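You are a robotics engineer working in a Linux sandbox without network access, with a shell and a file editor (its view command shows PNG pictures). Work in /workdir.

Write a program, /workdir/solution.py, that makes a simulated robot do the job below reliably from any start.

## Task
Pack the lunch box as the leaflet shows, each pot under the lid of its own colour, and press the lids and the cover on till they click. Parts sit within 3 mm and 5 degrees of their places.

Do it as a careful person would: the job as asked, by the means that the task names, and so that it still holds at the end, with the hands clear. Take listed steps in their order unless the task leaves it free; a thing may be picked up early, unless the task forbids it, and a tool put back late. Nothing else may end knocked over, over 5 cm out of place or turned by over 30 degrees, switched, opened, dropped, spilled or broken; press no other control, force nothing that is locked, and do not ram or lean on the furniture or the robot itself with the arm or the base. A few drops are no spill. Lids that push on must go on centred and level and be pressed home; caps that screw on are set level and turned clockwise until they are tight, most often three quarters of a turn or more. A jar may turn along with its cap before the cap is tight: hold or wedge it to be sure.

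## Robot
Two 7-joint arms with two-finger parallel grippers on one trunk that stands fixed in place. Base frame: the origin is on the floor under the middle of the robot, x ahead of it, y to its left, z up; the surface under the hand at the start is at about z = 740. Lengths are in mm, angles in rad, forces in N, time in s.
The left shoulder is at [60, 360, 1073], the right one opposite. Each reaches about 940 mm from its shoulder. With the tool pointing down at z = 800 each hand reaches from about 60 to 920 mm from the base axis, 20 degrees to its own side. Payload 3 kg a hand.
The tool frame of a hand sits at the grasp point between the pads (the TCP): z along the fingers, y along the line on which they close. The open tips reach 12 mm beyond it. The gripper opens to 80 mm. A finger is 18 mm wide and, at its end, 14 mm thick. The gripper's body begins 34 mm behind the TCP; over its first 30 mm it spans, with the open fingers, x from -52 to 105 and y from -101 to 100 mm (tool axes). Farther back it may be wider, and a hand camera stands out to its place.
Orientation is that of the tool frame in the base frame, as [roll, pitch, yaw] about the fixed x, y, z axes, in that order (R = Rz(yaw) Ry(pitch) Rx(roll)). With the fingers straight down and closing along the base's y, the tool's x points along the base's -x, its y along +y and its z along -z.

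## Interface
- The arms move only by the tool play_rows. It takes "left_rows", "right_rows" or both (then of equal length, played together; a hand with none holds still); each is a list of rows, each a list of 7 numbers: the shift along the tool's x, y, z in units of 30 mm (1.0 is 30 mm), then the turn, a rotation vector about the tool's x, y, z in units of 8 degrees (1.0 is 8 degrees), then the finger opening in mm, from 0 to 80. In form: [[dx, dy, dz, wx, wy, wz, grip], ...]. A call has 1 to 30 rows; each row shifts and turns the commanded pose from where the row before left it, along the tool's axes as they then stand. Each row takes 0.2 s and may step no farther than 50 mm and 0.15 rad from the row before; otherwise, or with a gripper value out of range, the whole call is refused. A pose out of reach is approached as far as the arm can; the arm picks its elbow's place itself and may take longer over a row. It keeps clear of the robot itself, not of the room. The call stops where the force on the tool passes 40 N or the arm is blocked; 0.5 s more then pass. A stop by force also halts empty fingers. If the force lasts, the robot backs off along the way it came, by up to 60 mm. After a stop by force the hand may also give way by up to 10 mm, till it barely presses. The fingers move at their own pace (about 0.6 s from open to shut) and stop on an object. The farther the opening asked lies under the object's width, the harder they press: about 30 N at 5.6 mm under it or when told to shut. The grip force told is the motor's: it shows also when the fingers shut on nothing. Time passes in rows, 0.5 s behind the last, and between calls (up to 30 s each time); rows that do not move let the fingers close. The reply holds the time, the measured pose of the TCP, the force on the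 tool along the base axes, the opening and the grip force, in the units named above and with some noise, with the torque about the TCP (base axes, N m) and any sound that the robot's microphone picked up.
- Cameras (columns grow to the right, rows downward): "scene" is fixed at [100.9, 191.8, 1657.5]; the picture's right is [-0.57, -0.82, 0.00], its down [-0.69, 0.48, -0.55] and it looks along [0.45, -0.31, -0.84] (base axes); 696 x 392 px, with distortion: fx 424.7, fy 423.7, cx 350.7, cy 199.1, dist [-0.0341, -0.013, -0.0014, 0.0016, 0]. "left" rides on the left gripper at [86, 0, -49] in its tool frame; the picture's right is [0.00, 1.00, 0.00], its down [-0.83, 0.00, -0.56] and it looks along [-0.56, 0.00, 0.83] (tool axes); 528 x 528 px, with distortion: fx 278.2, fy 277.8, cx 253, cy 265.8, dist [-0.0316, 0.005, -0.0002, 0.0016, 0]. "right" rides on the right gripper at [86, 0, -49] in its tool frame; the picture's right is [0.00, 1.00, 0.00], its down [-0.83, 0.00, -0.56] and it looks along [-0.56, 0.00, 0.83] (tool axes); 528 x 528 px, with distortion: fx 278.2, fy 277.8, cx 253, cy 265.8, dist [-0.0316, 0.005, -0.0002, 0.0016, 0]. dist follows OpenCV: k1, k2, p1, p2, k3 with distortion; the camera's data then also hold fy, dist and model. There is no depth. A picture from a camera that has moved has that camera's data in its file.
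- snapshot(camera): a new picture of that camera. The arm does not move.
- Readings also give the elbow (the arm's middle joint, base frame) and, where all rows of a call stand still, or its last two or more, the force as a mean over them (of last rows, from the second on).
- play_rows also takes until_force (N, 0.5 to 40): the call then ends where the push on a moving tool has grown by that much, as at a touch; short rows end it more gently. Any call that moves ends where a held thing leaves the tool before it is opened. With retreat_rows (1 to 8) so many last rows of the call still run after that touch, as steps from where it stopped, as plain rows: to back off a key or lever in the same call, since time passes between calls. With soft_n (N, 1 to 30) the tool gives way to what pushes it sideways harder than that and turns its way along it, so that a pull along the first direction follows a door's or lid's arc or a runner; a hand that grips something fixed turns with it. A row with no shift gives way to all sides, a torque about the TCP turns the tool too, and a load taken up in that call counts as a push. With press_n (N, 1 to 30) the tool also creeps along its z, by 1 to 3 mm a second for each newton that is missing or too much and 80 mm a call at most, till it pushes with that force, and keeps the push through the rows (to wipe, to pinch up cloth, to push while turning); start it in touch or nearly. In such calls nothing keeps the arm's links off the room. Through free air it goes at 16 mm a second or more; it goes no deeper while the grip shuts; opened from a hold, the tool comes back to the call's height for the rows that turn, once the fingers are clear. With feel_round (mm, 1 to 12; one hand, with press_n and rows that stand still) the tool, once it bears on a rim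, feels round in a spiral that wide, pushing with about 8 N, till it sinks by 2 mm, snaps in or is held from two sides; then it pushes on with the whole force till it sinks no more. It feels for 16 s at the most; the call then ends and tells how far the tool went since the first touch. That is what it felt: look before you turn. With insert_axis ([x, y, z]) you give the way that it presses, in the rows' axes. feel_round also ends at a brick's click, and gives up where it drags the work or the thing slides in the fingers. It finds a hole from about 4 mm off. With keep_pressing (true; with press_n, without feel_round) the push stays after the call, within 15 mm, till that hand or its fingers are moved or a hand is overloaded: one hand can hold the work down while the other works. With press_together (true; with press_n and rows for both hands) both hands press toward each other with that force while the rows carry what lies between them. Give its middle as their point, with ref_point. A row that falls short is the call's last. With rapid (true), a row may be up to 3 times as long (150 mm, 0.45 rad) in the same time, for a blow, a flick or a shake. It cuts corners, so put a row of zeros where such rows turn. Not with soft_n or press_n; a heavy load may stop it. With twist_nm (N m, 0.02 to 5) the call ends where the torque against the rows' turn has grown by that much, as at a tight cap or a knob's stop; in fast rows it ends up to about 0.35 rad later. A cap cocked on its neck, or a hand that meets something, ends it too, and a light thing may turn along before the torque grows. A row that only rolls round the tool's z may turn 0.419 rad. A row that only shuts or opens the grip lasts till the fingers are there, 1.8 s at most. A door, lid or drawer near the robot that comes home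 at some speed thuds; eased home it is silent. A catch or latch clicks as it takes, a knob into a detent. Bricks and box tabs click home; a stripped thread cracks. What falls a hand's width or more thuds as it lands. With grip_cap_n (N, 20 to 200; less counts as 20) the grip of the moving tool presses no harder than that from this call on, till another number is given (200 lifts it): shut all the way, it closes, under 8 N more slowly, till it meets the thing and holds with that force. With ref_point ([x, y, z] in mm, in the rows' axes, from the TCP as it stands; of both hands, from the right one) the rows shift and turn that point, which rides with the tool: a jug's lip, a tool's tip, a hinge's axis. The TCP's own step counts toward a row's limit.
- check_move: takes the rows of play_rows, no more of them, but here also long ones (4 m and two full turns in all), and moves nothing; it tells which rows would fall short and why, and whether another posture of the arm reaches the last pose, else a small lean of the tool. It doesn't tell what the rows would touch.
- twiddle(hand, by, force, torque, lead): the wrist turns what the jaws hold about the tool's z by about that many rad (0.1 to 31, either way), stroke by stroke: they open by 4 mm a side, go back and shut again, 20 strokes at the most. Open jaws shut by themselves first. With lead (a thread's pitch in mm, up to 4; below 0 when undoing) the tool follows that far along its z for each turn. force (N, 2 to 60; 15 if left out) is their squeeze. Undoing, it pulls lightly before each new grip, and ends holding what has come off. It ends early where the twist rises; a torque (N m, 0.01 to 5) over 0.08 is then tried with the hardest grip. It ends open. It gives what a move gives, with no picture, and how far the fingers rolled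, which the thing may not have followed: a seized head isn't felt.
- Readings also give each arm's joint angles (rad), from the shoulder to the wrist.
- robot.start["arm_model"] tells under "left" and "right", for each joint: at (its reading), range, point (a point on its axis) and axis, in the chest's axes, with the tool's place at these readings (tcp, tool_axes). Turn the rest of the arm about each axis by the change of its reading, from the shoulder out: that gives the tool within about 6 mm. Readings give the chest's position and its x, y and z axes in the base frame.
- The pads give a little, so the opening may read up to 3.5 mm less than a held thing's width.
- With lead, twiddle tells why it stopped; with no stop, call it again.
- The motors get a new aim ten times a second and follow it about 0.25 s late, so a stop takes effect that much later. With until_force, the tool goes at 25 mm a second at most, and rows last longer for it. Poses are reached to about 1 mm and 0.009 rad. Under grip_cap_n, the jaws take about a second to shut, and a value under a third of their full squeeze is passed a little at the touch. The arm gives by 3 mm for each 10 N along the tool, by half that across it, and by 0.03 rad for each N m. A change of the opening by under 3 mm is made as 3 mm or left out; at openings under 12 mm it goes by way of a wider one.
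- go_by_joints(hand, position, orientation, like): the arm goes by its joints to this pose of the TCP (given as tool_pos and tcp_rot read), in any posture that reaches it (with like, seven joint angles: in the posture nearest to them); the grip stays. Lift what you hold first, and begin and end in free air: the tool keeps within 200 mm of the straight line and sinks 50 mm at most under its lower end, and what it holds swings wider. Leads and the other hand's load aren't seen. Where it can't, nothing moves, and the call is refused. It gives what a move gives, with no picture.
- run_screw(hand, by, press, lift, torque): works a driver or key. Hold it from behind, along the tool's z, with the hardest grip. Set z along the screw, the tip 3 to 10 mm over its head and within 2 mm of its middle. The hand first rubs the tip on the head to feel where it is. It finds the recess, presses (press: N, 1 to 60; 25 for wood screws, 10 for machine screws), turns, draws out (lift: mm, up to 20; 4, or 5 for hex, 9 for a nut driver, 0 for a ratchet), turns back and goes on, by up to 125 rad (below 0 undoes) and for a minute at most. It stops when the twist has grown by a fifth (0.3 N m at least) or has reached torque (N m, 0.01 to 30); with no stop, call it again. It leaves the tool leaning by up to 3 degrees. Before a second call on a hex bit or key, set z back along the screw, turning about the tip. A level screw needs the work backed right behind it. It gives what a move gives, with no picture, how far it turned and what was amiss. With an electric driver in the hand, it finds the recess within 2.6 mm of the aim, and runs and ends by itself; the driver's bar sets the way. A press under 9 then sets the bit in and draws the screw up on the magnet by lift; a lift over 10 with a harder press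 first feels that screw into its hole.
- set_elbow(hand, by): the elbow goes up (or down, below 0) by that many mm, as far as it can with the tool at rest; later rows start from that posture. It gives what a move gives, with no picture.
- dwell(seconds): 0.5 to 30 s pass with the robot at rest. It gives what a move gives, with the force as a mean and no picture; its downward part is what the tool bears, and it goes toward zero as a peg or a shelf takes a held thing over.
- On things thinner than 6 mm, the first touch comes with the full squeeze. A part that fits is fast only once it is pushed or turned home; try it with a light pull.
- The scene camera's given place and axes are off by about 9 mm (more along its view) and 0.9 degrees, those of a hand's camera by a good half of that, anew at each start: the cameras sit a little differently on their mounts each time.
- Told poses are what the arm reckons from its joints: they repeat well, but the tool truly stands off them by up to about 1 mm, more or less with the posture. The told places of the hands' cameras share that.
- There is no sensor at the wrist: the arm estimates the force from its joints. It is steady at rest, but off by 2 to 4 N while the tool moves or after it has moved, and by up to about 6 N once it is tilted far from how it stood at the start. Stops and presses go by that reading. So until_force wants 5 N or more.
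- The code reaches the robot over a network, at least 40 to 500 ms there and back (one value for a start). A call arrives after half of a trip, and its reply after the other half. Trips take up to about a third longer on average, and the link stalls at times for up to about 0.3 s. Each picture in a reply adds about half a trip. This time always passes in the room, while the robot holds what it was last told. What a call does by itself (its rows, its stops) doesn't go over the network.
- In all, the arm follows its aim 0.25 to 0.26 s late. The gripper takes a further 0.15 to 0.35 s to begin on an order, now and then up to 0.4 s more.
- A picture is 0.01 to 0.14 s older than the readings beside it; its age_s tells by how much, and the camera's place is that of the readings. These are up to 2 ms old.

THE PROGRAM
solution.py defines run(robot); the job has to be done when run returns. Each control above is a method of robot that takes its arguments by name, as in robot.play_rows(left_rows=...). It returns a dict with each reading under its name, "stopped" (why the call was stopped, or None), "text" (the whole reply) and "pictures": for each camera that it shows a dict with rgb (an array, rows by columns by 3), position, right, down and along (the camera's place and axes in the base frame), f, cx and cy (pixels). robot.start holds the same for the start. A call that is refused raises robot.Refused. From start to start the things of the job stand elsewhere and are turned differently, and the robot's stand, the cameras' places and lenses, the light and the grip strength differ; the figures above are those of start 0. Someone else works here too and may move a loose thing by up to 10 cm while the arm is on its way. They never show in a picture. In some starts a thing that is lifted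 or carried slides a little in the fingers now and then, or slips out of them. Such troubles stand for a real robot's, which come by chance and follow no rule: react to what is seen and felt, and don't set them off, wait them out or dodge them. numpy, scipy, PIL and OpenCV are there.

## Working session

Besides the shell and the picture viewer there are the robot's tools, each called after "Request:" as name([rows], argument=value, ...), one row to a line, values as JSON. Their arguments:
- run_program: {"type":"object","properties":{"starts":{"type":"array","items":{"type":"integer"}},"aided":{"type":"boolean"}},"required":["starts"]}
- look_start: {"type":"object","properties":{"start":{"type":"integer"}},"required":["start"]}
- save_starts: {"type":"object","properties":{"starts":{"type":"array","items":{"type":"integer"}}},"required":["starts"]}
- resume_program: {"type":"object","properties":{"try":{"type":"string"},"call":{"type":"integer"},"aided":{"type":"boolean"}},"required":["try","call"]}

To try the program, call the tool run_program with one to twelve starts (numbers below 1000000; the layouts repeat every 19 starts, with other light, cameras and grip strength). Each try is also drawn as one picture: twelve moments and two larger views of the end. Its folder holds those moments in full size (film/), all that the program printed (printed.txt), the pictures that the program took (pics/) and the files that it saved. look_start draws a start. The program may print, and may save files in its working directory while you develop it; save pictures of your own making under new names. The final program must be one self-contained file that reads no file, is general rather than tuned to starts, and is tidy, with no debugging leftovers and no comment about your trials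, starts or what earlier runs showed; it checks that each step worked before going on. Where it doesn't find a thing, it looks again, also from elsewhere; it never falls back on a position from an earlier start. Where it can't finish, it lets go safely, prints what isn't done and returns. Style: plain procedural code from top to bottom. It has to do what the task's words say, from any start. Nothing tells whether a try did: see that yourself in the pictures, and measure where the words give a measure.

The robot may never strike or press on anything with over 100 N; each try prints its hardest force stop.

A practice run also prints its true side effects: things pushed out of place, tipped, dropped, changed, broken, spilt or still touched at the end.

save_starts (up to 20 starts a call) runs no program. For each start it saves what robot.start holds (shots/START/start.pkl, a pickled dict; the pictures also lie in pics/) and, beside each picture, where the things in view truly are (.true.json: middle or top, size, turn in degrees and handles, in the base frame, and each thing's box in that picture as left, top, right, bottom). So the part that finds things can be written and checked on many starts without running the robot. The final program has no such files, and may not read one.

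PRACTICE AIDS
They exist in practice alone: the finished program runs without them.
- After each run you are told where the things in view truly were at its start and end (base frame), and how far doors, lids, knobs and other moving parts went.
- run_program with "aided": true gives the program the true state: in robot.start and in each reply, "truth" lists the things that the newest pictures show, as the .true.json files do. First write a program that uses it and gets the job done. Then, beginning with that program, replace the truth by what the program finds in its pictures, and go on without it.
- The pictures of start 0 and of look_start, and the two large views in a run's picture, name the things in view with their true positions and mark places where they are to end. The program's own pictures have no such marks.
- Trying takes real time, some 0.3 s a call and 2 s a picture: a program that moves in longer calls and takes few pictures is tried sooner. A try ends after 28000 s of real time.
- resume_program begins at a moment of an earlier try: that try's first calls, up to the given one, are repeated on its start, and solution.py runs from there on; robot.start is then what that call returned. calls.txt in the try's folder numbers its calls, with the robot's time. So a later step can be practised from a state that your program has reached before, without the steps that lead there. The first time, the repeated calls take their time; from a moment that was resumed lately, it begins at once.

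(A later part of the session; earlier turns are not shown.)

View /workdir/view/a.png

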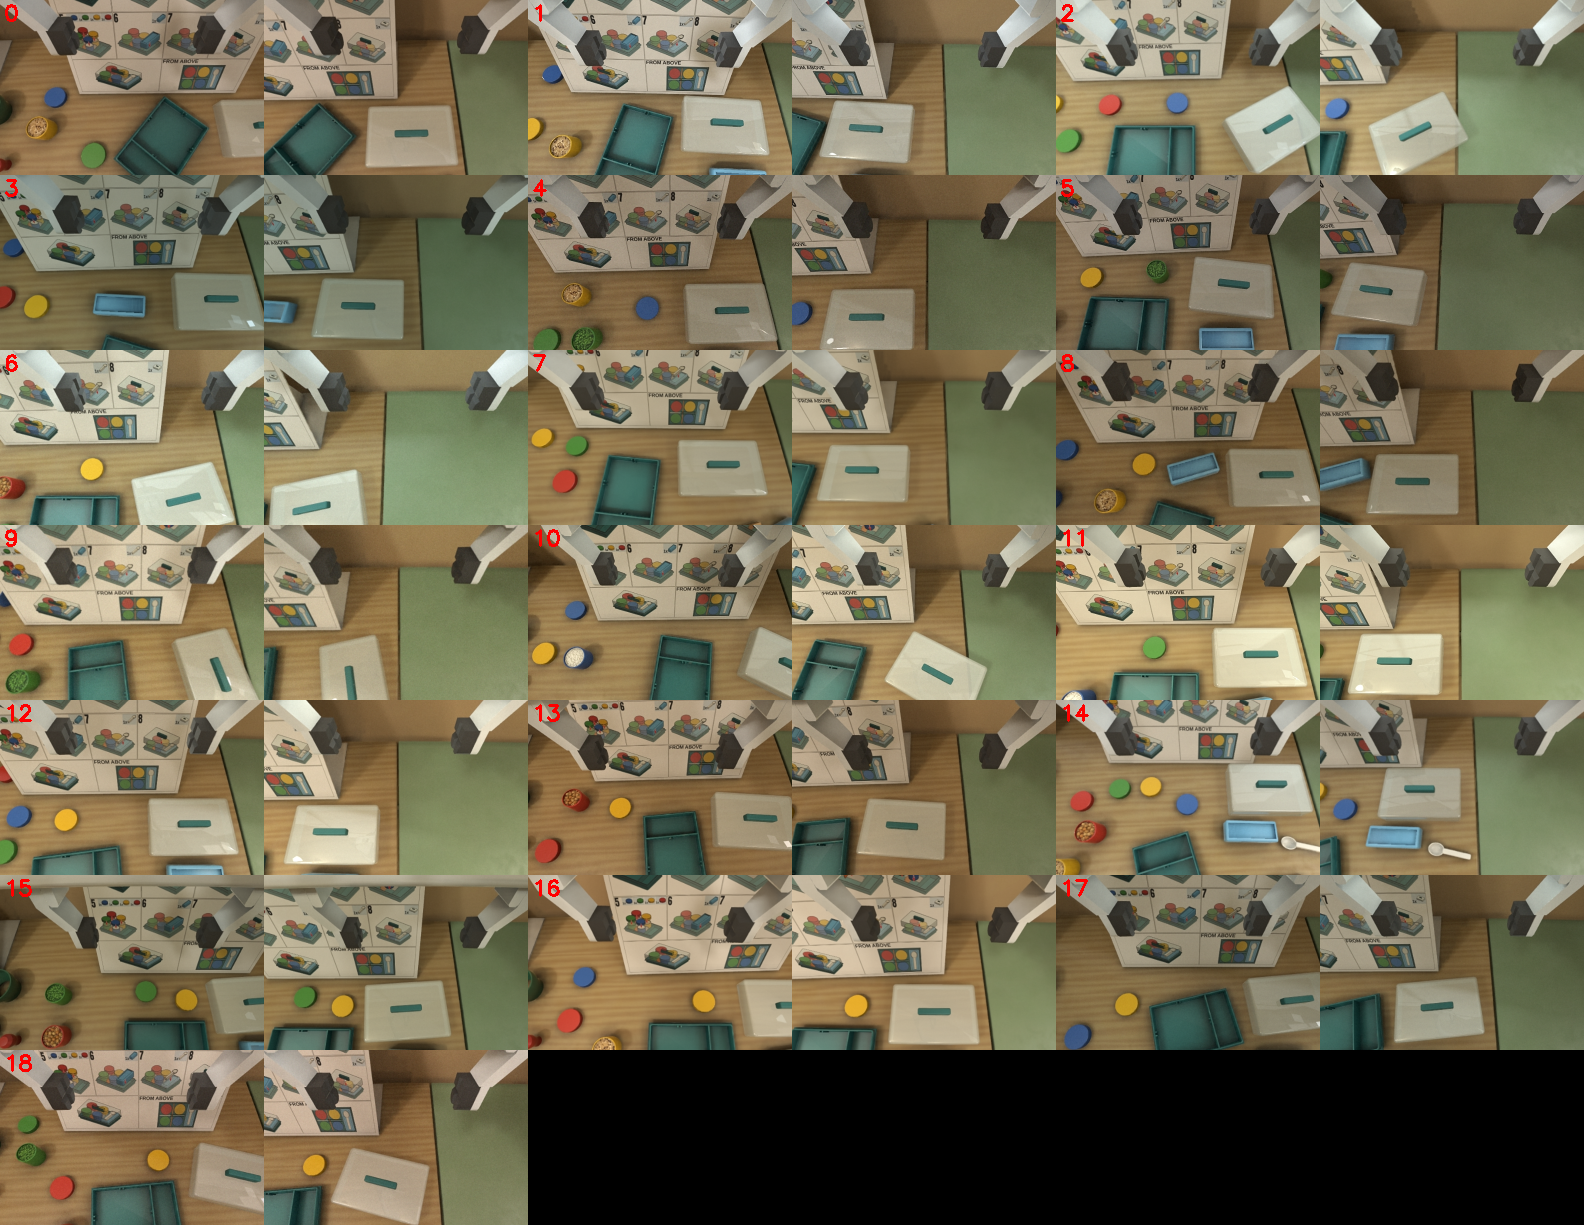

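Request:
run_program(starts=[194,195,196,197,198,199,200,201,202,203,204,205], aided=false)

```text
start 194: the program ran to its end; ended at 997 s after 548 calls; force stops 0; side effects: none; picture: runs/039_start194/film.png
truly, at the start (base frame, mm): lunch box middle [435.0, -89.0, 753.0], turned 14.0 degrees; white divider middle [474.0, -298.0, 760.0], turned -91.0 degrees; orange divider middle [516.0, -299.0, 760.0], turned -91.0 degrees; red pot middle [524.0, 180.0, 761.0], turned 84.0 degrees; yellow pot middle [758.0, 37.0, 761.0], turned 7.0 degrees; green pot middle [659.0, -7.0, 761.0], turned -21.0 degrees; blue pot middle [487.0, 68.0, 761.0], turned 103.0 degrees; ice pack middle [602.0, -314.0, 757.0], turned -4.0 degrees; picnic spoon middle [591.0, -113.0, 746.0], turned -174.0 degrees; red lid middle [614.0, 191.0, 746.0], turned 34.0 degrees; yellow lid middle [777.0, 251.0, 746.0], turned 91.0 degrees; green lid middle [652.0, 94.0, 746.0], turned 36.0 degrees; blue lid middle [729.0, -134.0, 746.0], turned -106.0 degrees; lunch box cover middle [718.0, -321.0, 768.0], turned -89.0 degrees; grinding cone middle [530.0, 335.0, 753.0], turned -90.0 degrees; slotted block middle [495.0, -298.0, 746.0], turned -91.0 degrees
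truly, at the end (base frame, mm): lunch box middle [436.0, -90.0, 753.0], turned 14.0 degrees; white divider middle [410.0, -96.0, 760.0], turned -166.0 degrees; orange divider middle [410.0, -96.0, 760.0], turned -76.0 degrees; red pot middle [371.0, -73.0, 765.0], turned 46.0 degrees; yellow pot middle [435.0, -58.0, 765.0], turned -90.0 degrees; green pot middle [385.0, -134.0, 765.0], turned -36.0 degrees; blue pot middle [449.0, -119.0, 765.0], turned 70.0 degrees; ice pack middle [498.0, -75.0, 761.0], turned 14.0 degrees; picnic spoon middle [499.0, -75.0, 779.0], turned 14.0 degrees; red lid middle [371.0, -73.0, 783.0], turned -28.0 degrees; yellow lid middle [435.0, -58.0, 783.0], turned 34.0 degrees; green lid middle [385.0, -134.0, 783.0], turned -23.0 degrees; blue lid middle [449.0, -119.0, 783.0], turned -117.0 degrees; lunch box cover middle [436.0, -90.0, 787.0], turned -166.0 degrees; napkin middle [423.0, -599.0, 759.0], its own corners [[512.0, -559.0, 741.0], [508.0, -657.0, 744.0], [405.0, -692.0, 741.0], [366.0, -488.0, 743.0]], 25% lying open; thumb nut middle [530.0, 460.0, 746.0], turned -90.0 degrees

start 195: the program ran to its end; ended at 972 s after 532 calls; force stops 0; side effects: none; picture: runs/039_start195/film.png
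truly, at the start (base frame, mm): lunch box middle [677.0, -13.0, 753.0], turned -92.0 degrees; white divider middle [549.0, -208.0, 760.0], turned -94.0 degrees; orange divider middle [591.0, -211.0, 760.0], turned -94.0 degrees; red pot middle [673.0, 191.0, 761.0], turned 31.0 degrees; yellow pot middle [513.0, -61.0, 761.0], turned -10.0 degrees; green pot middle [809.0, -81.0, 761.0], turned 43.0 degrees; blue pot middle [473.0, 174.0, 761.0], turned -61.0 degrees; ice pack middle [649.0, -241.0, 757.0], turned 0.0 degrees; picnic spoon middle [427.0, -203.0, 746.0], turned -79.0 degrees; red lid middle [575.0, 194.0, 746.0], turned -143.0 degrees; yellow lid middle [800.0, 100.0, 746.0], turned 66.0 degrees; green lid middle [500.0, 69.0, 746.0], turned -80.0 degrees; blue lid middle [876.0, 287.0, 746.0], turned -112.0 degrees; lunch box cover middle [769.0, -262.0, 768.0], turned -97.0 degrees; grinding cone middle [580.0, 385.0, 753.0], turned -90.0 degrees; thumb nut middle [580.0, 452.0, 746.0], turned -90.0 degrees
truly, at the end (base frame, mm): lunch box middle [679.0, -12.0, 753.0], turned -92.0 degrees; blue lid middle [647.0, -17.0, 783.0], turned 153.0 degrees; lunch box cover middle [679.0, -12.0, 787.0], turned -92.0 degrees; napkin middle [473.0, -549.0, 759.0], its own corners [[562.0, -509.0, 741.0], [558.0, -607.0, 744.0], [455.0, -642.0, 741.0], [416.0, -438.0, 743.0]], 25% lying open; red slat middle [410.0, -870.0, 746.0], turned -92.0 degrees; red slat middle [470.0, -870.0, 746.0], turned -89.0 degrees; red slat middle [530.0, -870.0, 746.0], turned -86.0 degrees; mill case middle [740.0, 635.0, 825.0], turned -90.0 degrees

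start 196: the program ran to its end; ended at 986 s after 516 calls; force stops 0; side effects: none; picture: runs/039_start196/film.png
truly, at the start (base frame, mm): lunch box middle [630.0, -30.0, 753.0], turned -90.0 degrees; white divider middle [486.0, -237.0, 760.0], turned -94.0 degrees; orange divider middle [528.0, -240.0, 760.0], turned -94.0 degrees; red pot middle [713.0, 133.0, 761.0], turned 7.0 degrees; yellow pot middle [495.0, 181.0, 761.0], turned -84.0 degrees; green pot middle [442.0, -101.0, 761.0], turned -15.0 degrees; blue pot middle [508.0, 64.0, 761.0], turned -140.0 degrees; ice pack middle [327.0, -214.0, 757.0], turned -118.0 degrees; picnic spoon middle [457.0, -380.0, 746.0], turned -72.0 degrees; red lid middle [582.0, 227.0, 746.0], turned 7.0 degrees; yellow lid middle [761.0, -55.0, 746.0], turned -42.0 degrees; green lid middle [607.0, 129.0, 746.0], turned 22.0 degrees; blue lid middle [833.0, 289.0, 746.0], turned 175.0 degrees; lunch box cover middle [685.0, -261.0, 768.0], turned -78.0 degrees; grinding cone middle [530.0, 385.0, 753.0], turned -90.0 degrees; thumb nut middle [530.0, 452.0, 746.0], turned -90.0 degrees
truly, at the end (base frame, mm): lunch box middle [631.0, -30.0, 753.0], turned -90.0 degrees; white divider middle [631.0, -3.0, 760.0], turned -90.0 degrees; orange divider middle [631.0, -3.0, 760.0], turned -180.0 degrees; red pot middle [662.0, 29.0, 765.0], turned 32.0 degrees; yellow pot middle [662.0, -36.0, 765.0], turned -128.0 degrees; green pot middle [601.0, 29.0, 765.0], turned -45.0 degrees; blue pot middle [601.0, -37.0, 765.0], turned 163.0 degrees; ice pack middle [632.0, -95.0, 761.0], turned 90.0 degrees; picnic spoon middle [632.0, -96.0, 779.0], turned -90.0 degrees; red lid middle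 [662.0, 29.0, 783.0], turned 29.0 degrees; yellow lid middle [662.0, -36.0, 783.0], turned -7.0 degrees; green lid middle [601.0, 29.0, 783.0], turned -21.0 degrees; blue lid middle [601.0, -37.0, 783.0], turned 144.0 degrees; lunch box cover middle [631.0, -30.0, 787.0], turned -90.0 degrees; napkin middle [423.0, -549.0, 759.0], its own corners [[512.0, -509.0, 741.0], [508.0, -607.0, 744.0], [405.0, -642.0, 741.0], [366.0, -438.0, 743.0]], 25% lying open; thumb nut middle [530.0, 510.0, 746.0], turned -90.0 degrees

start 197: the program ran to its end; ended at 1355 s after 721 calls; force stops 0; side effects: none; picture: runs/039_start197/film.png
truly, at the start (base frame, mm): lunch box middle [694.0, -88.0, 753.0], turned 174.0 degrees; white divider middle [570.0, -330.0, 760.0], turned -75.0 degrees; orange divider middle [611.0, -320.0, 760.0], turned -75.0 degrees; red pot middle [545.0, -74.0, 761.0], turned 3.0 degrees; yellow pot middle [432.0, 122.0, 761.0], turned -50.0 degrees; green pot middle [613.0, 177.0, 761.0], turned 71.0 degrees; blue pot middle [403.0, -56.0, 761.0], turned 129.0 degrees; ice pack middle [590.0, -463.0, 757.0], turned -67.0 degrees; picnic spoon middle [479.0, -187.0, 746.0], turned -130.0 degrees; red lid middle [731.0, 72.0, 746.0], turned -157.0 degrees; yellow lid middle [850.0, 165.0, 746.0], turned 12.0 degrees; green lid middle [826.0, 62.0, 746.0], turned 55.0 degrees; blue lid middle [581.0, 59.0, 746.0], turned -43.0 degrees; lunch box cover middle [764.0, -304.0, 768.0], turned -90.0 degrees; slotted block middle [591.0, -325.0, 746.0], turned -75.0 degrees; crank grip middle [700.0, 233.0, 758.0], turned -90.0 degrees
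truly, at the end (base frame, mm): lunch box middle [695.0, -90.0, 753.0], turned 175.0 degrees; white divider middle [721.0, -92.0, 760.0], turned 175.0 degrees; orange divider middle [721.0, -91.0, 760.0], turned -95.0 degrees; red pot middle [752.0, -125.0, 765.0], turned -28.0 degrees; yellow pot middle [686.0, -122.0, 765.0], turned -125.0 degrees; green pot middle [757.0, -63.0, 765.0], turned 27.0 degrees; ice pack middle [630.0, -86.0, 761.0], turned -5.0 degrees; picnic spoon middle [479.0, -187.0, 746.0], turned -130.0 degrees; red lid middle [752.0, -125.0, 783.0], turned 125.0 degrees; yellow lid middle [686.0, -122.0, 783.0], turned -78.0 degrees; green lid middle [757.0, -63.0, 783.0], turned -36.0 degrees; blue lid middle [691.0, -57.0, 783.0], turned -92.0 degrees; lunch box cover middle [764.0, -304.0, 768.0], turned -90.0 degrees; napkin middle [473.0, -649.0, 759.0], its own corners [[562.0, -609.0, 741.0], [558.0, -707.0, 744.0], [455.0, -742.0, 741.0], [416.0, -538.0, 743.0]], 25% lying open; thumb nut middle [580.0, 410.0, 746.0], turned -90.0 degrees; thumb nut middle [580.0, 352.0, 746.0], turned -90.0 degrees
Stopped: the ice pack did not go into its place.  Not packed: ice pack, spoon, cover

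start 198: the program ran to its end; ended at 900 s after 493 calls; force stops 0; side effects: none; picture: runs/039_start198/film.png
truly, at the start (base frame, mm): lunch box middle [568.0, -135.0, 753.0], turned 165.0 degrees; white divider middle [491.0, -364.0, 760.0], turned -101.0 degrees; orange divider middle [532.0, -372.0, 760.0], turned -101.0 degrees; red pot middle [568.0, 147.0, 761.0], turned -84.0 degrees; yellow pot middle [678.0, 6.0, 761.0], turned -124.0 degrees; green pot middle [478.0, 130.0, 761.0], turned 64.0 degrees; blue pot middle [679.0, 161.0, 761.0], turned -156.0 degrees; ice pack middle [752.0, -177.0, 757.0], turned 17.0 degrees; picnic spoon middle [606.0, -371.0, 746.0], turned -175.0 degrees; red lid middle [563.0, 22.0, 746.0], turned 162.0 degrees; yellow lid middle [767.0, -54.0, 746.0], turned 22.0 degrees; green lid middle [334.0, -19.0, 746.0], turned -177.0 degrees; blue lid middle [806.0, 159.0, 746.0], turned 38.0 degrees; lunch box cover middle [732.0, -358.0, 768.0], turned -90.0 degrees; grinding cone middle [530.0, 285.0, 753.0], turned -90.0 degrees; dome nut middle [592.0, 285.0, 751.0], turned -90.0 degrees
truly, at the end (base frame, mm): lunch box middle [570.0, -135.0, 753.0], turned 165.0 degrees; white divider middle [595.0, -141.0, 760.0], turned 165.0 degrees; orange divider middle [595.0, -142.0, 760.0], turned -105.0 degrees; red pot middle [619.0, -180.0, 765.0], turned -114.0 degrees; yellow pot middle [554.0, -163.0, 765.0], turned -174.0 degrees; green pot middle [635.0, -120.0, 765.0], turned 7.0 degrees; blue pot middle [572.0, -103.0, 765.0], turned -151.0 degrees; ice pack middle [506.0, -118.0, 761.0], turned -15.0 degrees; picnic spoon middle [507.0, -117.0, 779.0], turned 165.0 degrees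; red lid middle [619.0, -180.0, 783.0], turned 115.0 degrees; yellow lid middle [554.0, -163.0, 783.0], turned 39.0 degrees; green lid middle [635.0, -120.0, 783.0], turned 152.0 degrees; blue lid middle [572.0, -103.0, 783.0], turned 34.0 degrees; lunch box cover middle [570.0, -135.0, 787.0], turned 165.0 degrees; napkin middle [423.0, -649.0, 759.0], its own corners [[512.0, -609.0, 741.0], [508.0, -707.0, 744.0], [405.0, -742.0, 741.0], [366.0, -538.0, 743.0]], 25% lying open; thumb nut middle [530.0, 410.0, 746.0], turned -90.0 degrees

start 199: the program ran to its end; ended at 994 s after 509 calls; force stops 0; side effects: none; picture: runs/039_start199/film.png
truly, at the start (base frame, mm): lunch box middle [662.0, -89.0, 753.0], turned 8.0 degrees; white divider middle [439.0, -267.0, 760.0], turned -80.0 degrees; orange divider middle [481.0, -260.0, 760.0], turned -80.0 degrees; red pot middle [557.0, 164.0, 761.0], turned -53.0 degrees; yellow pot middle [453.0, -56.0, 761.0], turned 150.0 degrees; green pot middle [672.0, 77.0, 761.0], turned 24.0 degrees; blue pot middle [897.0, 203.0, 761.0], turned -173.0 degrees; ice pack middle [464.0, -137.0, 757.0], turned 91.0 degrees; picnic spoon middle [395.0, -417.0, 746.0], turned -4.0 degrees; red lid middle [760.0, 118.0, 746.0], turned -108.0 degrees; yellow lid middle [768.0, 216.0, 746.0], turned 15.0 degrees; green lid middle [342.0, -62.0, 746.0], turned 65.0 degrees; blue lid middle [572.0, 73.0, 746.0], turned 170.0 degrees; lunch box cover middle [683.0, -350.0, 768.0], turned -167.0 degrees; slotted block middle [460.0, -263.0, 746.0], turned -80.0 degrees; grinding cone middle [530.0, 335.0, 753.0], turned -90.0 degrees
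truly, at the end (base frame, mm): lunch box middle [664.0, -89.0, 753.0], turned 8.0 degrees; white divider middle [637.0, -93.0, 760.0], turned -172.0 degrees; orange divider middle [637.0, -93.0, 760.0], turned -82.0 degrees; red pot middle [600.0, -68.0, 765.0], turned -85.0 degrees; yellow pot middle [665.0, -58.0, 765.0], turned 127.0 degrees; green pot middle [609.0, -129.0, 765.0], turned 1.0 degrees; blue pot middle [673.0, -120.0, 765.0], turned 94.0 degrees; ice pack middle [727.0, -80.0, 761.0], turned -172.0 degrees; picnic spoon middle [728.0, -81.0, 779.0], turned 8.0 degrees; red lid middle [600.0, -68.0, 783.0], turned 168.0 degrees; yellow lid middle [665.0, -58.0, 783.0], turned 27.0 degrees; green lid middle [609.0, -129.0, 783.0], turned 33.0 degrees; blue lid middle [673.0, -120.0, 783.0], turned 134.0 degrees; lunch box cover middle [664.0, -89.0, 787.0], turned -172.0 degrees; napkin middle [423.0, -599.0, 759.0], its own corners [[512.0, -559.0, 741.0], [508.0, -657.0, 744.0], [405.0, -692.0, 741.0], [366.0, -488.0, 743.0]], 25% lying open; pillar middle [659.0, 450.0, 781.0], turned -90.0 degrees

start 200: the program ran to its end; ended at 960 s after 468 calls; force stops 0; side effects: none; picture: runs/039_start200/film.png
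truly, at the start (base frame, mm): lunch box middle [677.0, -212.0, 753.0], turned -8.0 degrees; white divider middle [513.0, -430.0, 760.0], turned -81.0 degrees; orange divider middle [554.0, -423.0, 760.0], turned -81.0 degrees; red pot middle [536.0, 21.0, 761.0], turned 91.0 degrees; yellow pot middle [342.0, 55.0, 761.0], turned -135.0 degrees; green pot middle [443.0, 19.0, 761.0], turned 97.0 degrees; blue pot middle [718.0, 34.0, 761.0], turned -147.0 degrees; ice pack middle [394.0, -442.0, 757.0], turned 24.0 degrees; picnic spoon middle [456.0, -288.0, 746.0], turned -136.0 degrees; red lid middle [472.0, -133.0, 746.0], turned -25.0 degrees; yellow lid middle [732.0, 135.0, 746.0], turned 73.0 degrees; green lid middle [589.0, -65.0, 746.0], turned 62.0 degrees; blue lid middle [856.0, 82.0, 746.0], turned 135.0 degrees; lunch box cover middle [699.0, -465.0, 768.0], turned -117.0 degrees; pillar middle [659.0, 350.0, 781.0], turned -90.0 degrees; crank grip middle [650.0, 183.0, 758.0], turned -90.0 degrees
truly, at the end (base frame, mm): lunch box middle [678.0, -212.0, 753.0], turned -8.0 degrees; white divider middle [652.0, -208.0, 760.0], turned 171.0 degrees; orange divider middle [652.0, -208.0, 760.0], turned -98.0 degrees; red pot middle [624.0, -172.0, 765.0], turned 51.0 degrees; yellow pot middle [689.0, -182.0, 765.0], turned 161.0 degrees; green pot middle [614.0, -234.0, 765.0], turned 45.0 degrees; blue pot middle [679.0, -243.0, 765.0], turned 173.0 degrees; ice pack middle [742.0, -221.0, 761.0], turned -8.0 degrees; picnic spoon middle [743.0, -222.0, 779.0], turned -8.0 degrees; red lid middle [624.0, -172.0, 783.0], turned -63.0 degrees; yellow lid middle [689.0, -182.0, 783.0], turned 3.0 degrees; green lid middle [614.0, -234.0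, 783.0], turned 24.0 degrees; blue lid middle [679.0, -243.0, 783.0], turned 36.0 degrees; lunch box cover middle [678.0, -212.0, 787.0], turned 172.0 degrees; napkin middle [423.0, -699.0, 759.0], its own corners [[512.0, -659.0, 741.0], [508.0, -757.0, 744.0], [405.0, -792.0, 741.0], [366.0, -588.0, 743.0]], 25% lying open; slotted block middle [533.0, -426.0, 746.0], turned -81.0 degrees

start 201: the program ran to its end; ended at 1007 s after 560 calls; force stops 0; side effects: none; picture: runs/039_start201/film.png
truly, at the start (base frame, mm): lunch box middle [630.0, -80.0, 753.0], turned -90.0 degrees; white divider middle [495.0, -285.0, 760.0], turned -104.0 degrees; orange divider middle [535.0, -295.0, 760.0], turned -104.0 degrees; red pot middle [371.0, -142.0, 761.0], turned 49.0 degrees; yellow pot middle [459.0, -21.0, 761.0], turned -13.0 degrees; green pot middle [465.0, -107.0, 761.0], turned -142.0 degrees; blue pot middle [633.0, 80.0, 761.0], turned 127.0 degrees; ice pack middle [613.0, -273.0, 757.0], turned 9.0 degrees; picnic spoon middle [526.0, -414.0, 746.0], turned 104.0 degrees; red lid middle [798.0, 230.0, 746.0], turned -142.0 degrees; yellow lid middle [589.0, 200.0, 746.0], turned -25.0 degrees; green lid middle [757.0, -68.0, 746.0], turned 43.0 degrees; blue lid middle [350.0, 179.0, 746.0], turned 55.0 degrees; lunch box cover middle [732.0, -308.0, 768.0], turned -90.0 degrees; slotted block middle [515.0, -290.0, 746.0], turned -104.0 degrees; grinding cone middle [530.0, 335.0, 753.0], turned -90.0 degrees
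truly, at the end (base frame, mm): lunch box middle [631.0, -80.0, 753.0], turned -90.0 degrees; white divider middle [631.0, -53.0, 760.0], turned -90.0 degrees; orange divider middle [631.0, -53.0, 760.0], turned 180.0 degrees; red pot middle [663.0, -20.0, 765.0], turned 12.0 degrees; yellow pot middle [661.0, -87.0, 765.0], turned -54.0 degrees; green pot middle [600.0, -21.0, 765.0], turned 180.0 degrees; blue pot middle [600.0, -86.0, 765.0], turned 85.0 degrees; ice pack middle [632.0, -145.0, 761.0], turned 90.0 degrees; picnic spoon middle [632.0, -145.0, 779.0], turned -90.0 degrees; red lid middle [663.0, -20.0, 783.0], turned -147.0 degrees; yellow lid middle [661.0, -87.0, 783.0], turned 4.0 degrees; green lid middle [600.0, -21.0, 783.0], turned 78.0 degrees; blue lid middle [600.0, -86.0, 783.0], turned -12.0 degrees; lunch box cover middle [631.0, -80.0, 787.0], turned -90.0 degrees; napkin middle [423.0, -599.0, 759.0], its own corners [[512.0, -559.0, 741.0], [508.0, -657.0, 744.0], [405.0, -692.0, 741.0], [366.0, -488.0, 743.0]], 25% lying open; thumb nut middle [530.0, 460.0, 746.0], turned -90.0 degrees

start 202: the program ran to its end; ended at 820 s after 483 calls; force stops 0; side effects: none; picture: runs/039_start202/film.png
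truly, at the start (base frame, mm): lunch box middle [614.0, -50.0, 753.0], turned -83.0 degrees; white divider middle [505.0, -277.0, 760.0], turned -90.0 degrees; orange divider middle [547.0, -277.0, 760.0], turned -90.0 degrees; red pot middle [446.0, 9.0, 761.0], turned -24.0 degrees; yellow pot middle [394.0, 94.0, 761.0], turned 56.0 degrees; green pot middle [453.0, -144.0, 761.0], turned -7.0 degrees; blue pot middle [555.0, 147.0, 761.0], turned 97.0 degrees; ice pack middle [623.0, -302.0, 757.0], turned -1.0 degrees; picnic spoon middle [589.0, -435.0, 746.0], turned 18.0 degrees; red lid middle [894.0, 192.0, 746.0], turned 5.0 degrees; yellow lid middle [756.0, -3.0, 746.0], turned 135.0 degrees; green lid middle [679.0, 135.0, 746.0], turned 6.0 degrees; blue lid middle [765.0, 121.0, 746.0], turned 100.0 degrees; lunch box cover middle [734.0, -304.0, 768.0], turned -90.0 degrees; slotted block middle [526.0, -277.0, 746.0], turned -90.0 degrees; pillar middle [659.0, 450.0, 781.0], turned -90.0 degrees
truly, at the end (base frame, mm): lunch box middle [616.0, -50.0, 753.0], turned -83.0 degrees; white divider middle [613.0, -24.0, 760.0], turned -83.0 degrees; orange divider middle [613.0, -24.0, 760.0], turned -173.0 degrees; yellow pot middle [647.0, -52.0, 765.0], turned 5.0 degrees; green pot middle [579.0, 5.0, 765.0], turned -24.0 degrees; blue pot middle [587.0, -59.0, 765.0], turned 59.0 degrees; ice pack middle [623.0, -114.0, 761.0], turned -83.0 degrees; picnic spoon middle [623.0, -113.0, 779.0], turned -84.0 degrees; red lid middle [639.0, 13.0, 783.0], turned 4.0 degrees; yellow lid middle [647.0, -52.0, 783.0], turned 164.0 degrees; green lid middle [579.0, 5.0, 783.0], turned 119.0 degrees; blue lid middle [587.0, -59.0, 783.0], turned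 19.0 degrees; lunch box cover middle [616.0, -50.0, 787.0], turned -83.0 degrees; napkin middle [423.0, -599.0, 759.0], its own corners [[512.0, -559.0, 741.0], [508.0, -657.0, 744.0], [405.0, -692.0, 741.0], [366.0, -488.0, 743.0]], 25% lying open; thumb nut middle [530.0, 460.0, 746.0], turned -90.0 degrees; thumb nut middle [530.0, 402.0, 746.0], turned -90.0 degrees

start 203: the program ran to its end; ended at 828 s after 445 calls; force stops 0; side effects: none; picture: runs/039_start203/film.png
truly, at the start (base frame, mm): lunch box middle [684.0, -193.0, 753.0], turned 5.0 degrees; white divider middle [544.0, -405.0, 760.0], turned -75.0 degrees; orange divider middle [584.0, -395.0, 760.0], turned -75.0 degrees; red pot middle [817.0, 55.0, 761.0], turned -71.0 degrees; yellow pot middle [435.0, -16.0, 761.0], turned 95.0 degrees; green pot middle [474.0, -219.0, 761.0], turned 112.0 degrees; blue pot middle [482.0, -119.0, 761.0], turned 121.0 degrees; ice pack middle [388.0, -221.0, 757.0], turned 167.0 degrees; picnic spoon middle [556.0, -525.0, 746.0], turned -74.0 degrees; red lid middle [692.0, 110.0, 746.0], turned -66.0 degrees; yellow lid middle [800.0, -58.0, 746.0], turned 1.0 degrees; green lid middle [501.0, 128.0, 746.0], turned -27.0 degrees; blue lid middle [600.0, 4.0, 746.0], turned 166.0 degrees; lunch box cover middle [757.0, -391.0, 768.0], turned -94.0 degrees; slotted block middle [564.0, -400.0, 746.0], turned -75.0 degrees; grinding cone middle [580.0, 235.0, 753.0], turned -90.0 degrees
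truly, at the end (base frame, mm): lunch box middle [685.0, -193.0, 753.0], turned 5.0 degrees; white divider middle [659.0, -195.0, 760.0], turned -175.0 degrees; orange divider middle [659.0, -195.0, 760.0], turned -85.0 degrees; red pot middle [624.0, -166.0, 765.0], turned -141.0 degrees; yellow pot middle [689.0, -162.0, 765.0], turned 53.0 degrees; green pot middle [628.0, -229.0, 765.0], turned 139.0 degrees; blue pot middle [694.0, -224.0, 765.0], turned 103.0 degrees; ice pack middle [750.0, -188.0, 761.0], turned -175.0 degrees; picnic spoon middle [751.0, -189.0, 779.0], turned 5.0 degrees; red lid middle [624.0, -166.0, 783.0], turned -137.0 degrees; yellow lid middle [689.0, -162.0, 783.0], turned 56.0 degrees; green lid middle [628.0, -229.0, 783.0], turned -66.0 degrees; blue lid middle [694.0, -224.0, 783.0], turned 140.0 degrees; lunch box cover middle [685.0, -193.0, 787.0], turned -175.0 degrees; napkin middle [473.0, -699.0, 759.0], its own corners [[562.0, -659.0, 741.0], [558.0, -757.0, 744.0], [455.0, -792.0, 741.0], [416.0, -588.0, 743.0]], 25% lying open; slotted block middle [564.0, -400.0, 746.0], turned -75.0 degrees

start 204: the program ran to its end; ended at 906 s after 484 calls; force stops 0; side effects: none; picture: runs/039_start204/film.png
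truly, at the start (base frame, mm): lunch box middle [612.0, -124.0, 753.0], turned 18.0 degrees; white divider middle [560.0, -357.0, 760.0], turned -80.0 degrees; orange divider middle [601.0, -349.0, 760.0], turned -80.0 degrees; red pot middle [719.0, 69.0, 761.0], turned -94.0 degrees; yellow pot middle [634.0, 115.0, 761.0], turned -41.0 degrees; green pot middle [522.0, 16.0, 761.0], turned -169.0 degrees; blue pot middle [640.0, 203.0, 761.0], turned -52.0 degrees; ice pack middle [723.0, -303.0, 757.0], turned -1.0 degrees; picnic spoon middle [691.0, -429.0, 746.0], turned -12.0 degrees; red lid middle [803.0, 125.0, 746.0], turned 176.0 degrees; yellow lid middle [844.0, -56.0, 746.0], turned -123.0 degrees; green lid middle [839.0, 28.0, 746.0], turned 179.0 degrees; blue lid middle [794.0, -155.0, 746.0], turned -36.0 degrees; lunch box cover middle [832.0, -358.0, 768.0], turned -90.0 degrees; grinding cone middle [630.0, 285.0, 753.0], turned -90.0 degrees; thumb nut middle [630.0, 352.0, 746.0], turned -90.0 degrees
truly, at the end (base frame, mm): lunch box middle [613.0, -124.0, 753.0], turned 18.0 degrees; white divider middle [587.0, -132.0, 760.0], turned -162.0 degrees; orange divider middle [587.0, -132.0, 760.0], turned -72.0 degrees; green pot middle [566.0, -172.0, 765.0], turned 164.0 degrees; blue pot middle [627.0, -152.0, 765.0], turned -107.0 degrees; ice pack middle [675.0, -104.0, 761.0], turned 17.0 degrees; picnic spoon middle [675.0, -104.0, 779.0], turned 18.0 degrees; red lid middle [546.0, -112.0, 783.0], turned 149.0 degrees; yellow lid middle [609.0, -92.0, 783.0], turned 176.0 degrees; green lid middle [566.0, -172.0, 783.0], turned 94.0 degrees; blue lid middle [627.0, -152.0, 783.0], turned -39.0 degrees; lunch box cover middle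 [613.0, -124.0, 787.0], turned -162.0 degrees; napkin middle [523.0, -649.0, 759.0], its own corners [[612.0, -609.0, 741.0], [608.0, -707.0, 744.0], [505.0, -742.0, 741.0], [466.0, -538.0, 743.0]], 25% lying open; thumb nut middle [630.0, 410.0, 746.0], turned -90.0 degrees; slotted block middle [580.0, -353.0, 746.0], turned -80.0 degrees; thumb nut middle [630.0, 352.0, 746.0], turned -90.0 degrees

start 205: the program ran to its end; ended at 746 s after 447 calls; force stops 0; side effects: none; picture: runs/039_start205/film.png
truly, at the start (base frame, mm): lunch box middle [630.0, -230.0, 753.0], turned -90.0 degrees; white divider middle [462.0, -412.0, 760.0], turned -112.0 degrees; orange divider middle [501.0, -428.0, 760.0], turned -112.0 degrees; red pot middle [661.0, 21.0, 761.0], turned 78.0 degrees; yellow pot middle [330.0, -68.0, 761.0], turned -107.0 degrees; green pot middle [761.0, 34.0, 761.0], turned -53.0 degrees; blue pot middle [492.0, -242.0, 761.0], turned -165.0 degrees; ice pack middle [622.0, -466.0, 757.0], turned -2.0 degrees; picnic spoon middle [535.0, -593.0, 746.0], turned -178.0 degrees; red lid middle [465.0, 52.0, 746.0], turned -49.0 degrees; yellow lid middle [749.0, -291.0, 746.0], turned -72.0 degrees; green lid middle [772.0, -187.0, 746.0], turned 61.0 degrees; blue lid middle [572.0, 53.0, 746.0], turned -55.0 degrees; lunch box cover middle [736.0, -451.0, 768.0], turned -86.0 degrees; slotted block middle [481.0, -420.0, 746.0], turned -112.0 degrees; crank grip middle [650.0, 133.0, 758.0], turned -90.0 degrees
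truly, at the end (base frame, mm): lunch box middle [631.0, -230.0, 753.0], turned -90.0 degrees; white divider middle [631.0, -204.0, 760.0], turned -90.0 degrees; orange divider middle [631.0, -203.0, 760.0], turned 180.0 degrees; red pot middle [661.0, -171.0, 765.0], turned 45.0 degrees; yellow pot middle [661.0, -238.0, 765.0], turned -152.0 degrees; green pot middle [600.0, -171.0, 765.0], turned -22.0 degrees; blue pot middle [599.0, -237.0, 765.0], turned -178.0 degrees; ice pack middle [630.0, -297.0, 761.0], turned -90.0 degrees; picnic spoon middle [631.0, -296.0, 779.0], turned -90.0 degrees; red lid middle [661.0, -171.0, 783.0], turned -92.0 degrees; yellow lid middle [661.0, -238.0, 783.0], turned -71.0 degrees; green lid middle [600.0, -171.0, 783.0], turned 93.0 degrees; blue lid middle [599.0, -237.0, 783.0], turned -100.0 degrees; lunch box cover middle [631.0, -230.0, 787.0], turned -90.0 degrees; napkin middle [423.0, -749.0, 759.0], its own corners [[512.0, -709.0, 741.0], [508.0, -807.0, 744.0], [405.0, -842.0, 741.0], [366.0, -638.0, 743.0]], 25% lying open; slotted block middle [481.0, -420.0, 746.0], turned -112.0 degrees
```

```bash
cd /workdir && for d in runs/039_*; do echo -n "${d#*start}: "; awk '{printf "%s", ($4=="snapshot"?"P":($4=="go_by_joints"?"J":"."))}' $d/calls.txt | sed 's/\.\.\.\.\.\.\+/_/g; s/\.//g' ; echo; done; cat > t67.py <<'E'
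import sys,glob,cv2,numpy as np
d=sys.argv[1]; ks=eval(sys.argv[2])
P=sorted([p for p in glob.glob(d+'/pics/*.png') if 'scene' not in p and '/000_' not in p],key=lambda p:int(p.split('/')[-1].split('_')[0]))
at=[int(l.split()[0]) for l in open(d+'/calls.txt') if l[0].isdigit() and l.split()[3]=='snapshot']
print(len(P),len(at)); tiles=[]
for k in ks:
    im=cv2.resize(cv2.imread(P[k]),(260,260),interpolation=cv2.INTER_AREA); cv2.putText(im,'#%d c%d'%(k,at[k]),(5,20),0,0.6,(255,255,255),2); tiles.append(im)
while len(tiles)%6: tiles.append(tiles[0]*0)
cv2.imwrite('view/a.png',np.vstack([np.hstack(tiles[i:i+6]) for i in range(0,len(tiles),6)]))
E
python3 t67.py runs/039_start197 "range(54,84)"
```

```text
194: JPPPPJPPPPPPPPPPPJPPPPPPJP_P_PP_P_PP_P_PJP_P_PJP_P_PP_P_PJP_P_PP_PPPPJPPPPPPJP_P_PP_P_PJP_P_PP_P_PP_P_P_PPP_PP_PPP_PPP_P_P_P_PJ
195: JPPPPJPPPPPPPPPPPJPPPPPPJP_P_PP_P_PJP_P_PJP_P_PP_P_P_PPPPPPPPPPPP_P_PJP_P_PP_PP_P_PJP_PP_P_PJP_JP_P_PP_PP_P_PP_P_PPPP_P_PJ
196: JPPPPJPPPPPPPPPPPJPPPPPPJP_P_PP_P_P_P_PJP_P_PJP_P_PP_P_PP_P_PJP_P_PJP_PP_PP_P_PP_P_PJP_P_PJP_PP_P_PP_P_P_PPP_PPP_P_PJ
197: JPPPPJPPPPPPPPPPPJPPPPPPJP_P_PP_P_PP_P_PP_PPPPPPPPPP_P_PP_P_PP_P_PJP_JP_P_PP_PJP_JP_P_PP_PJP_JP_P_PP_PP_P_PP_PP_P_PPPPPPPPPP_JP_P_JP_JP_JP_PPPPPPPPPP_JP_P_PPPJPPPPPPP_P_P_P_J
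198: JPPPPJPPPPPPPPPPPJPPPPPPJP_P_PP_P_PP_P_PP_P_PP_P_PJP_P_PJP_P_PP_PP_P_PP_P_PP_PJP_P_PJP_PP_PP_P_PP_P_PPPP_P_PJ
199: JPPPPJPPPPPPPPPPPJPPPPPPJP_P_PP_P_PP_P_PP_P_PP_P_PJP_JP_P_PJP_P_PJP_PJP_P_PJP_P_PP_P_PP_P_PP_P_PPP_PP_PP_PPP_PP_P_PJ
200: JPPPPJPPPPPPPPPPPJPPPPPPJP_P_PP_P_PP_P_PP_P_PP_P_PP_P_PP_P_PP_PJP_PPPJPPPPPPP_P_PP_P_PJP_JP_P_PP_P_PP_P_PPPP_P_PJ
201: JPPPPJPPPPPPPPPPPJPPPPPPJP_P_PP_P_PP_P_PP_P_PP_P_PP_P_PJP_P_PJP_PJP_P_PJP_P_PP_P_PP_PP_P_P_PP_P_PPP_PP_PP_PP_PPP_P_PJ
202: JPPPPJPPPPPPPPPPPJPPPPPPJP_P_PP_P_PP_P_PP_P_PP_P_PP_P_PJP_JP_P_PP_PP_P_PJP_P_PJP_PJP_P_PJP_P_PP_P_PPPP_P_PJ
203: JPPPPJPPPPPPPPPPPJPPPPPPJP_P_PP_P_PJP_JP_P_PP_P_PP_P_PP_P_PJP_P_PJP_P_P_PP_P_PP_P_PP_P_PP_P_PPPP_P_PJ
204: JPPPPJPPPPPPPPPPPJPPPPPPJP_P_PP_P_PJP_P_PJP_P_PP_P_PJP_P_PP_P_PJP_P_P_PJP_JP_P_PP_PP_P_PP_P_P_PP_P_PPPP_P_PJ
205: JPPPPJPPPPPPPPPPPJPPPPPPJP_P_PP_P_PP_P_PP_P_PJP_P_PJP_P_PP_P_PP_PP_P_PP_P_PP_P_PP_P_PP_P_PPP_PPP_P_PJ
114 114
```

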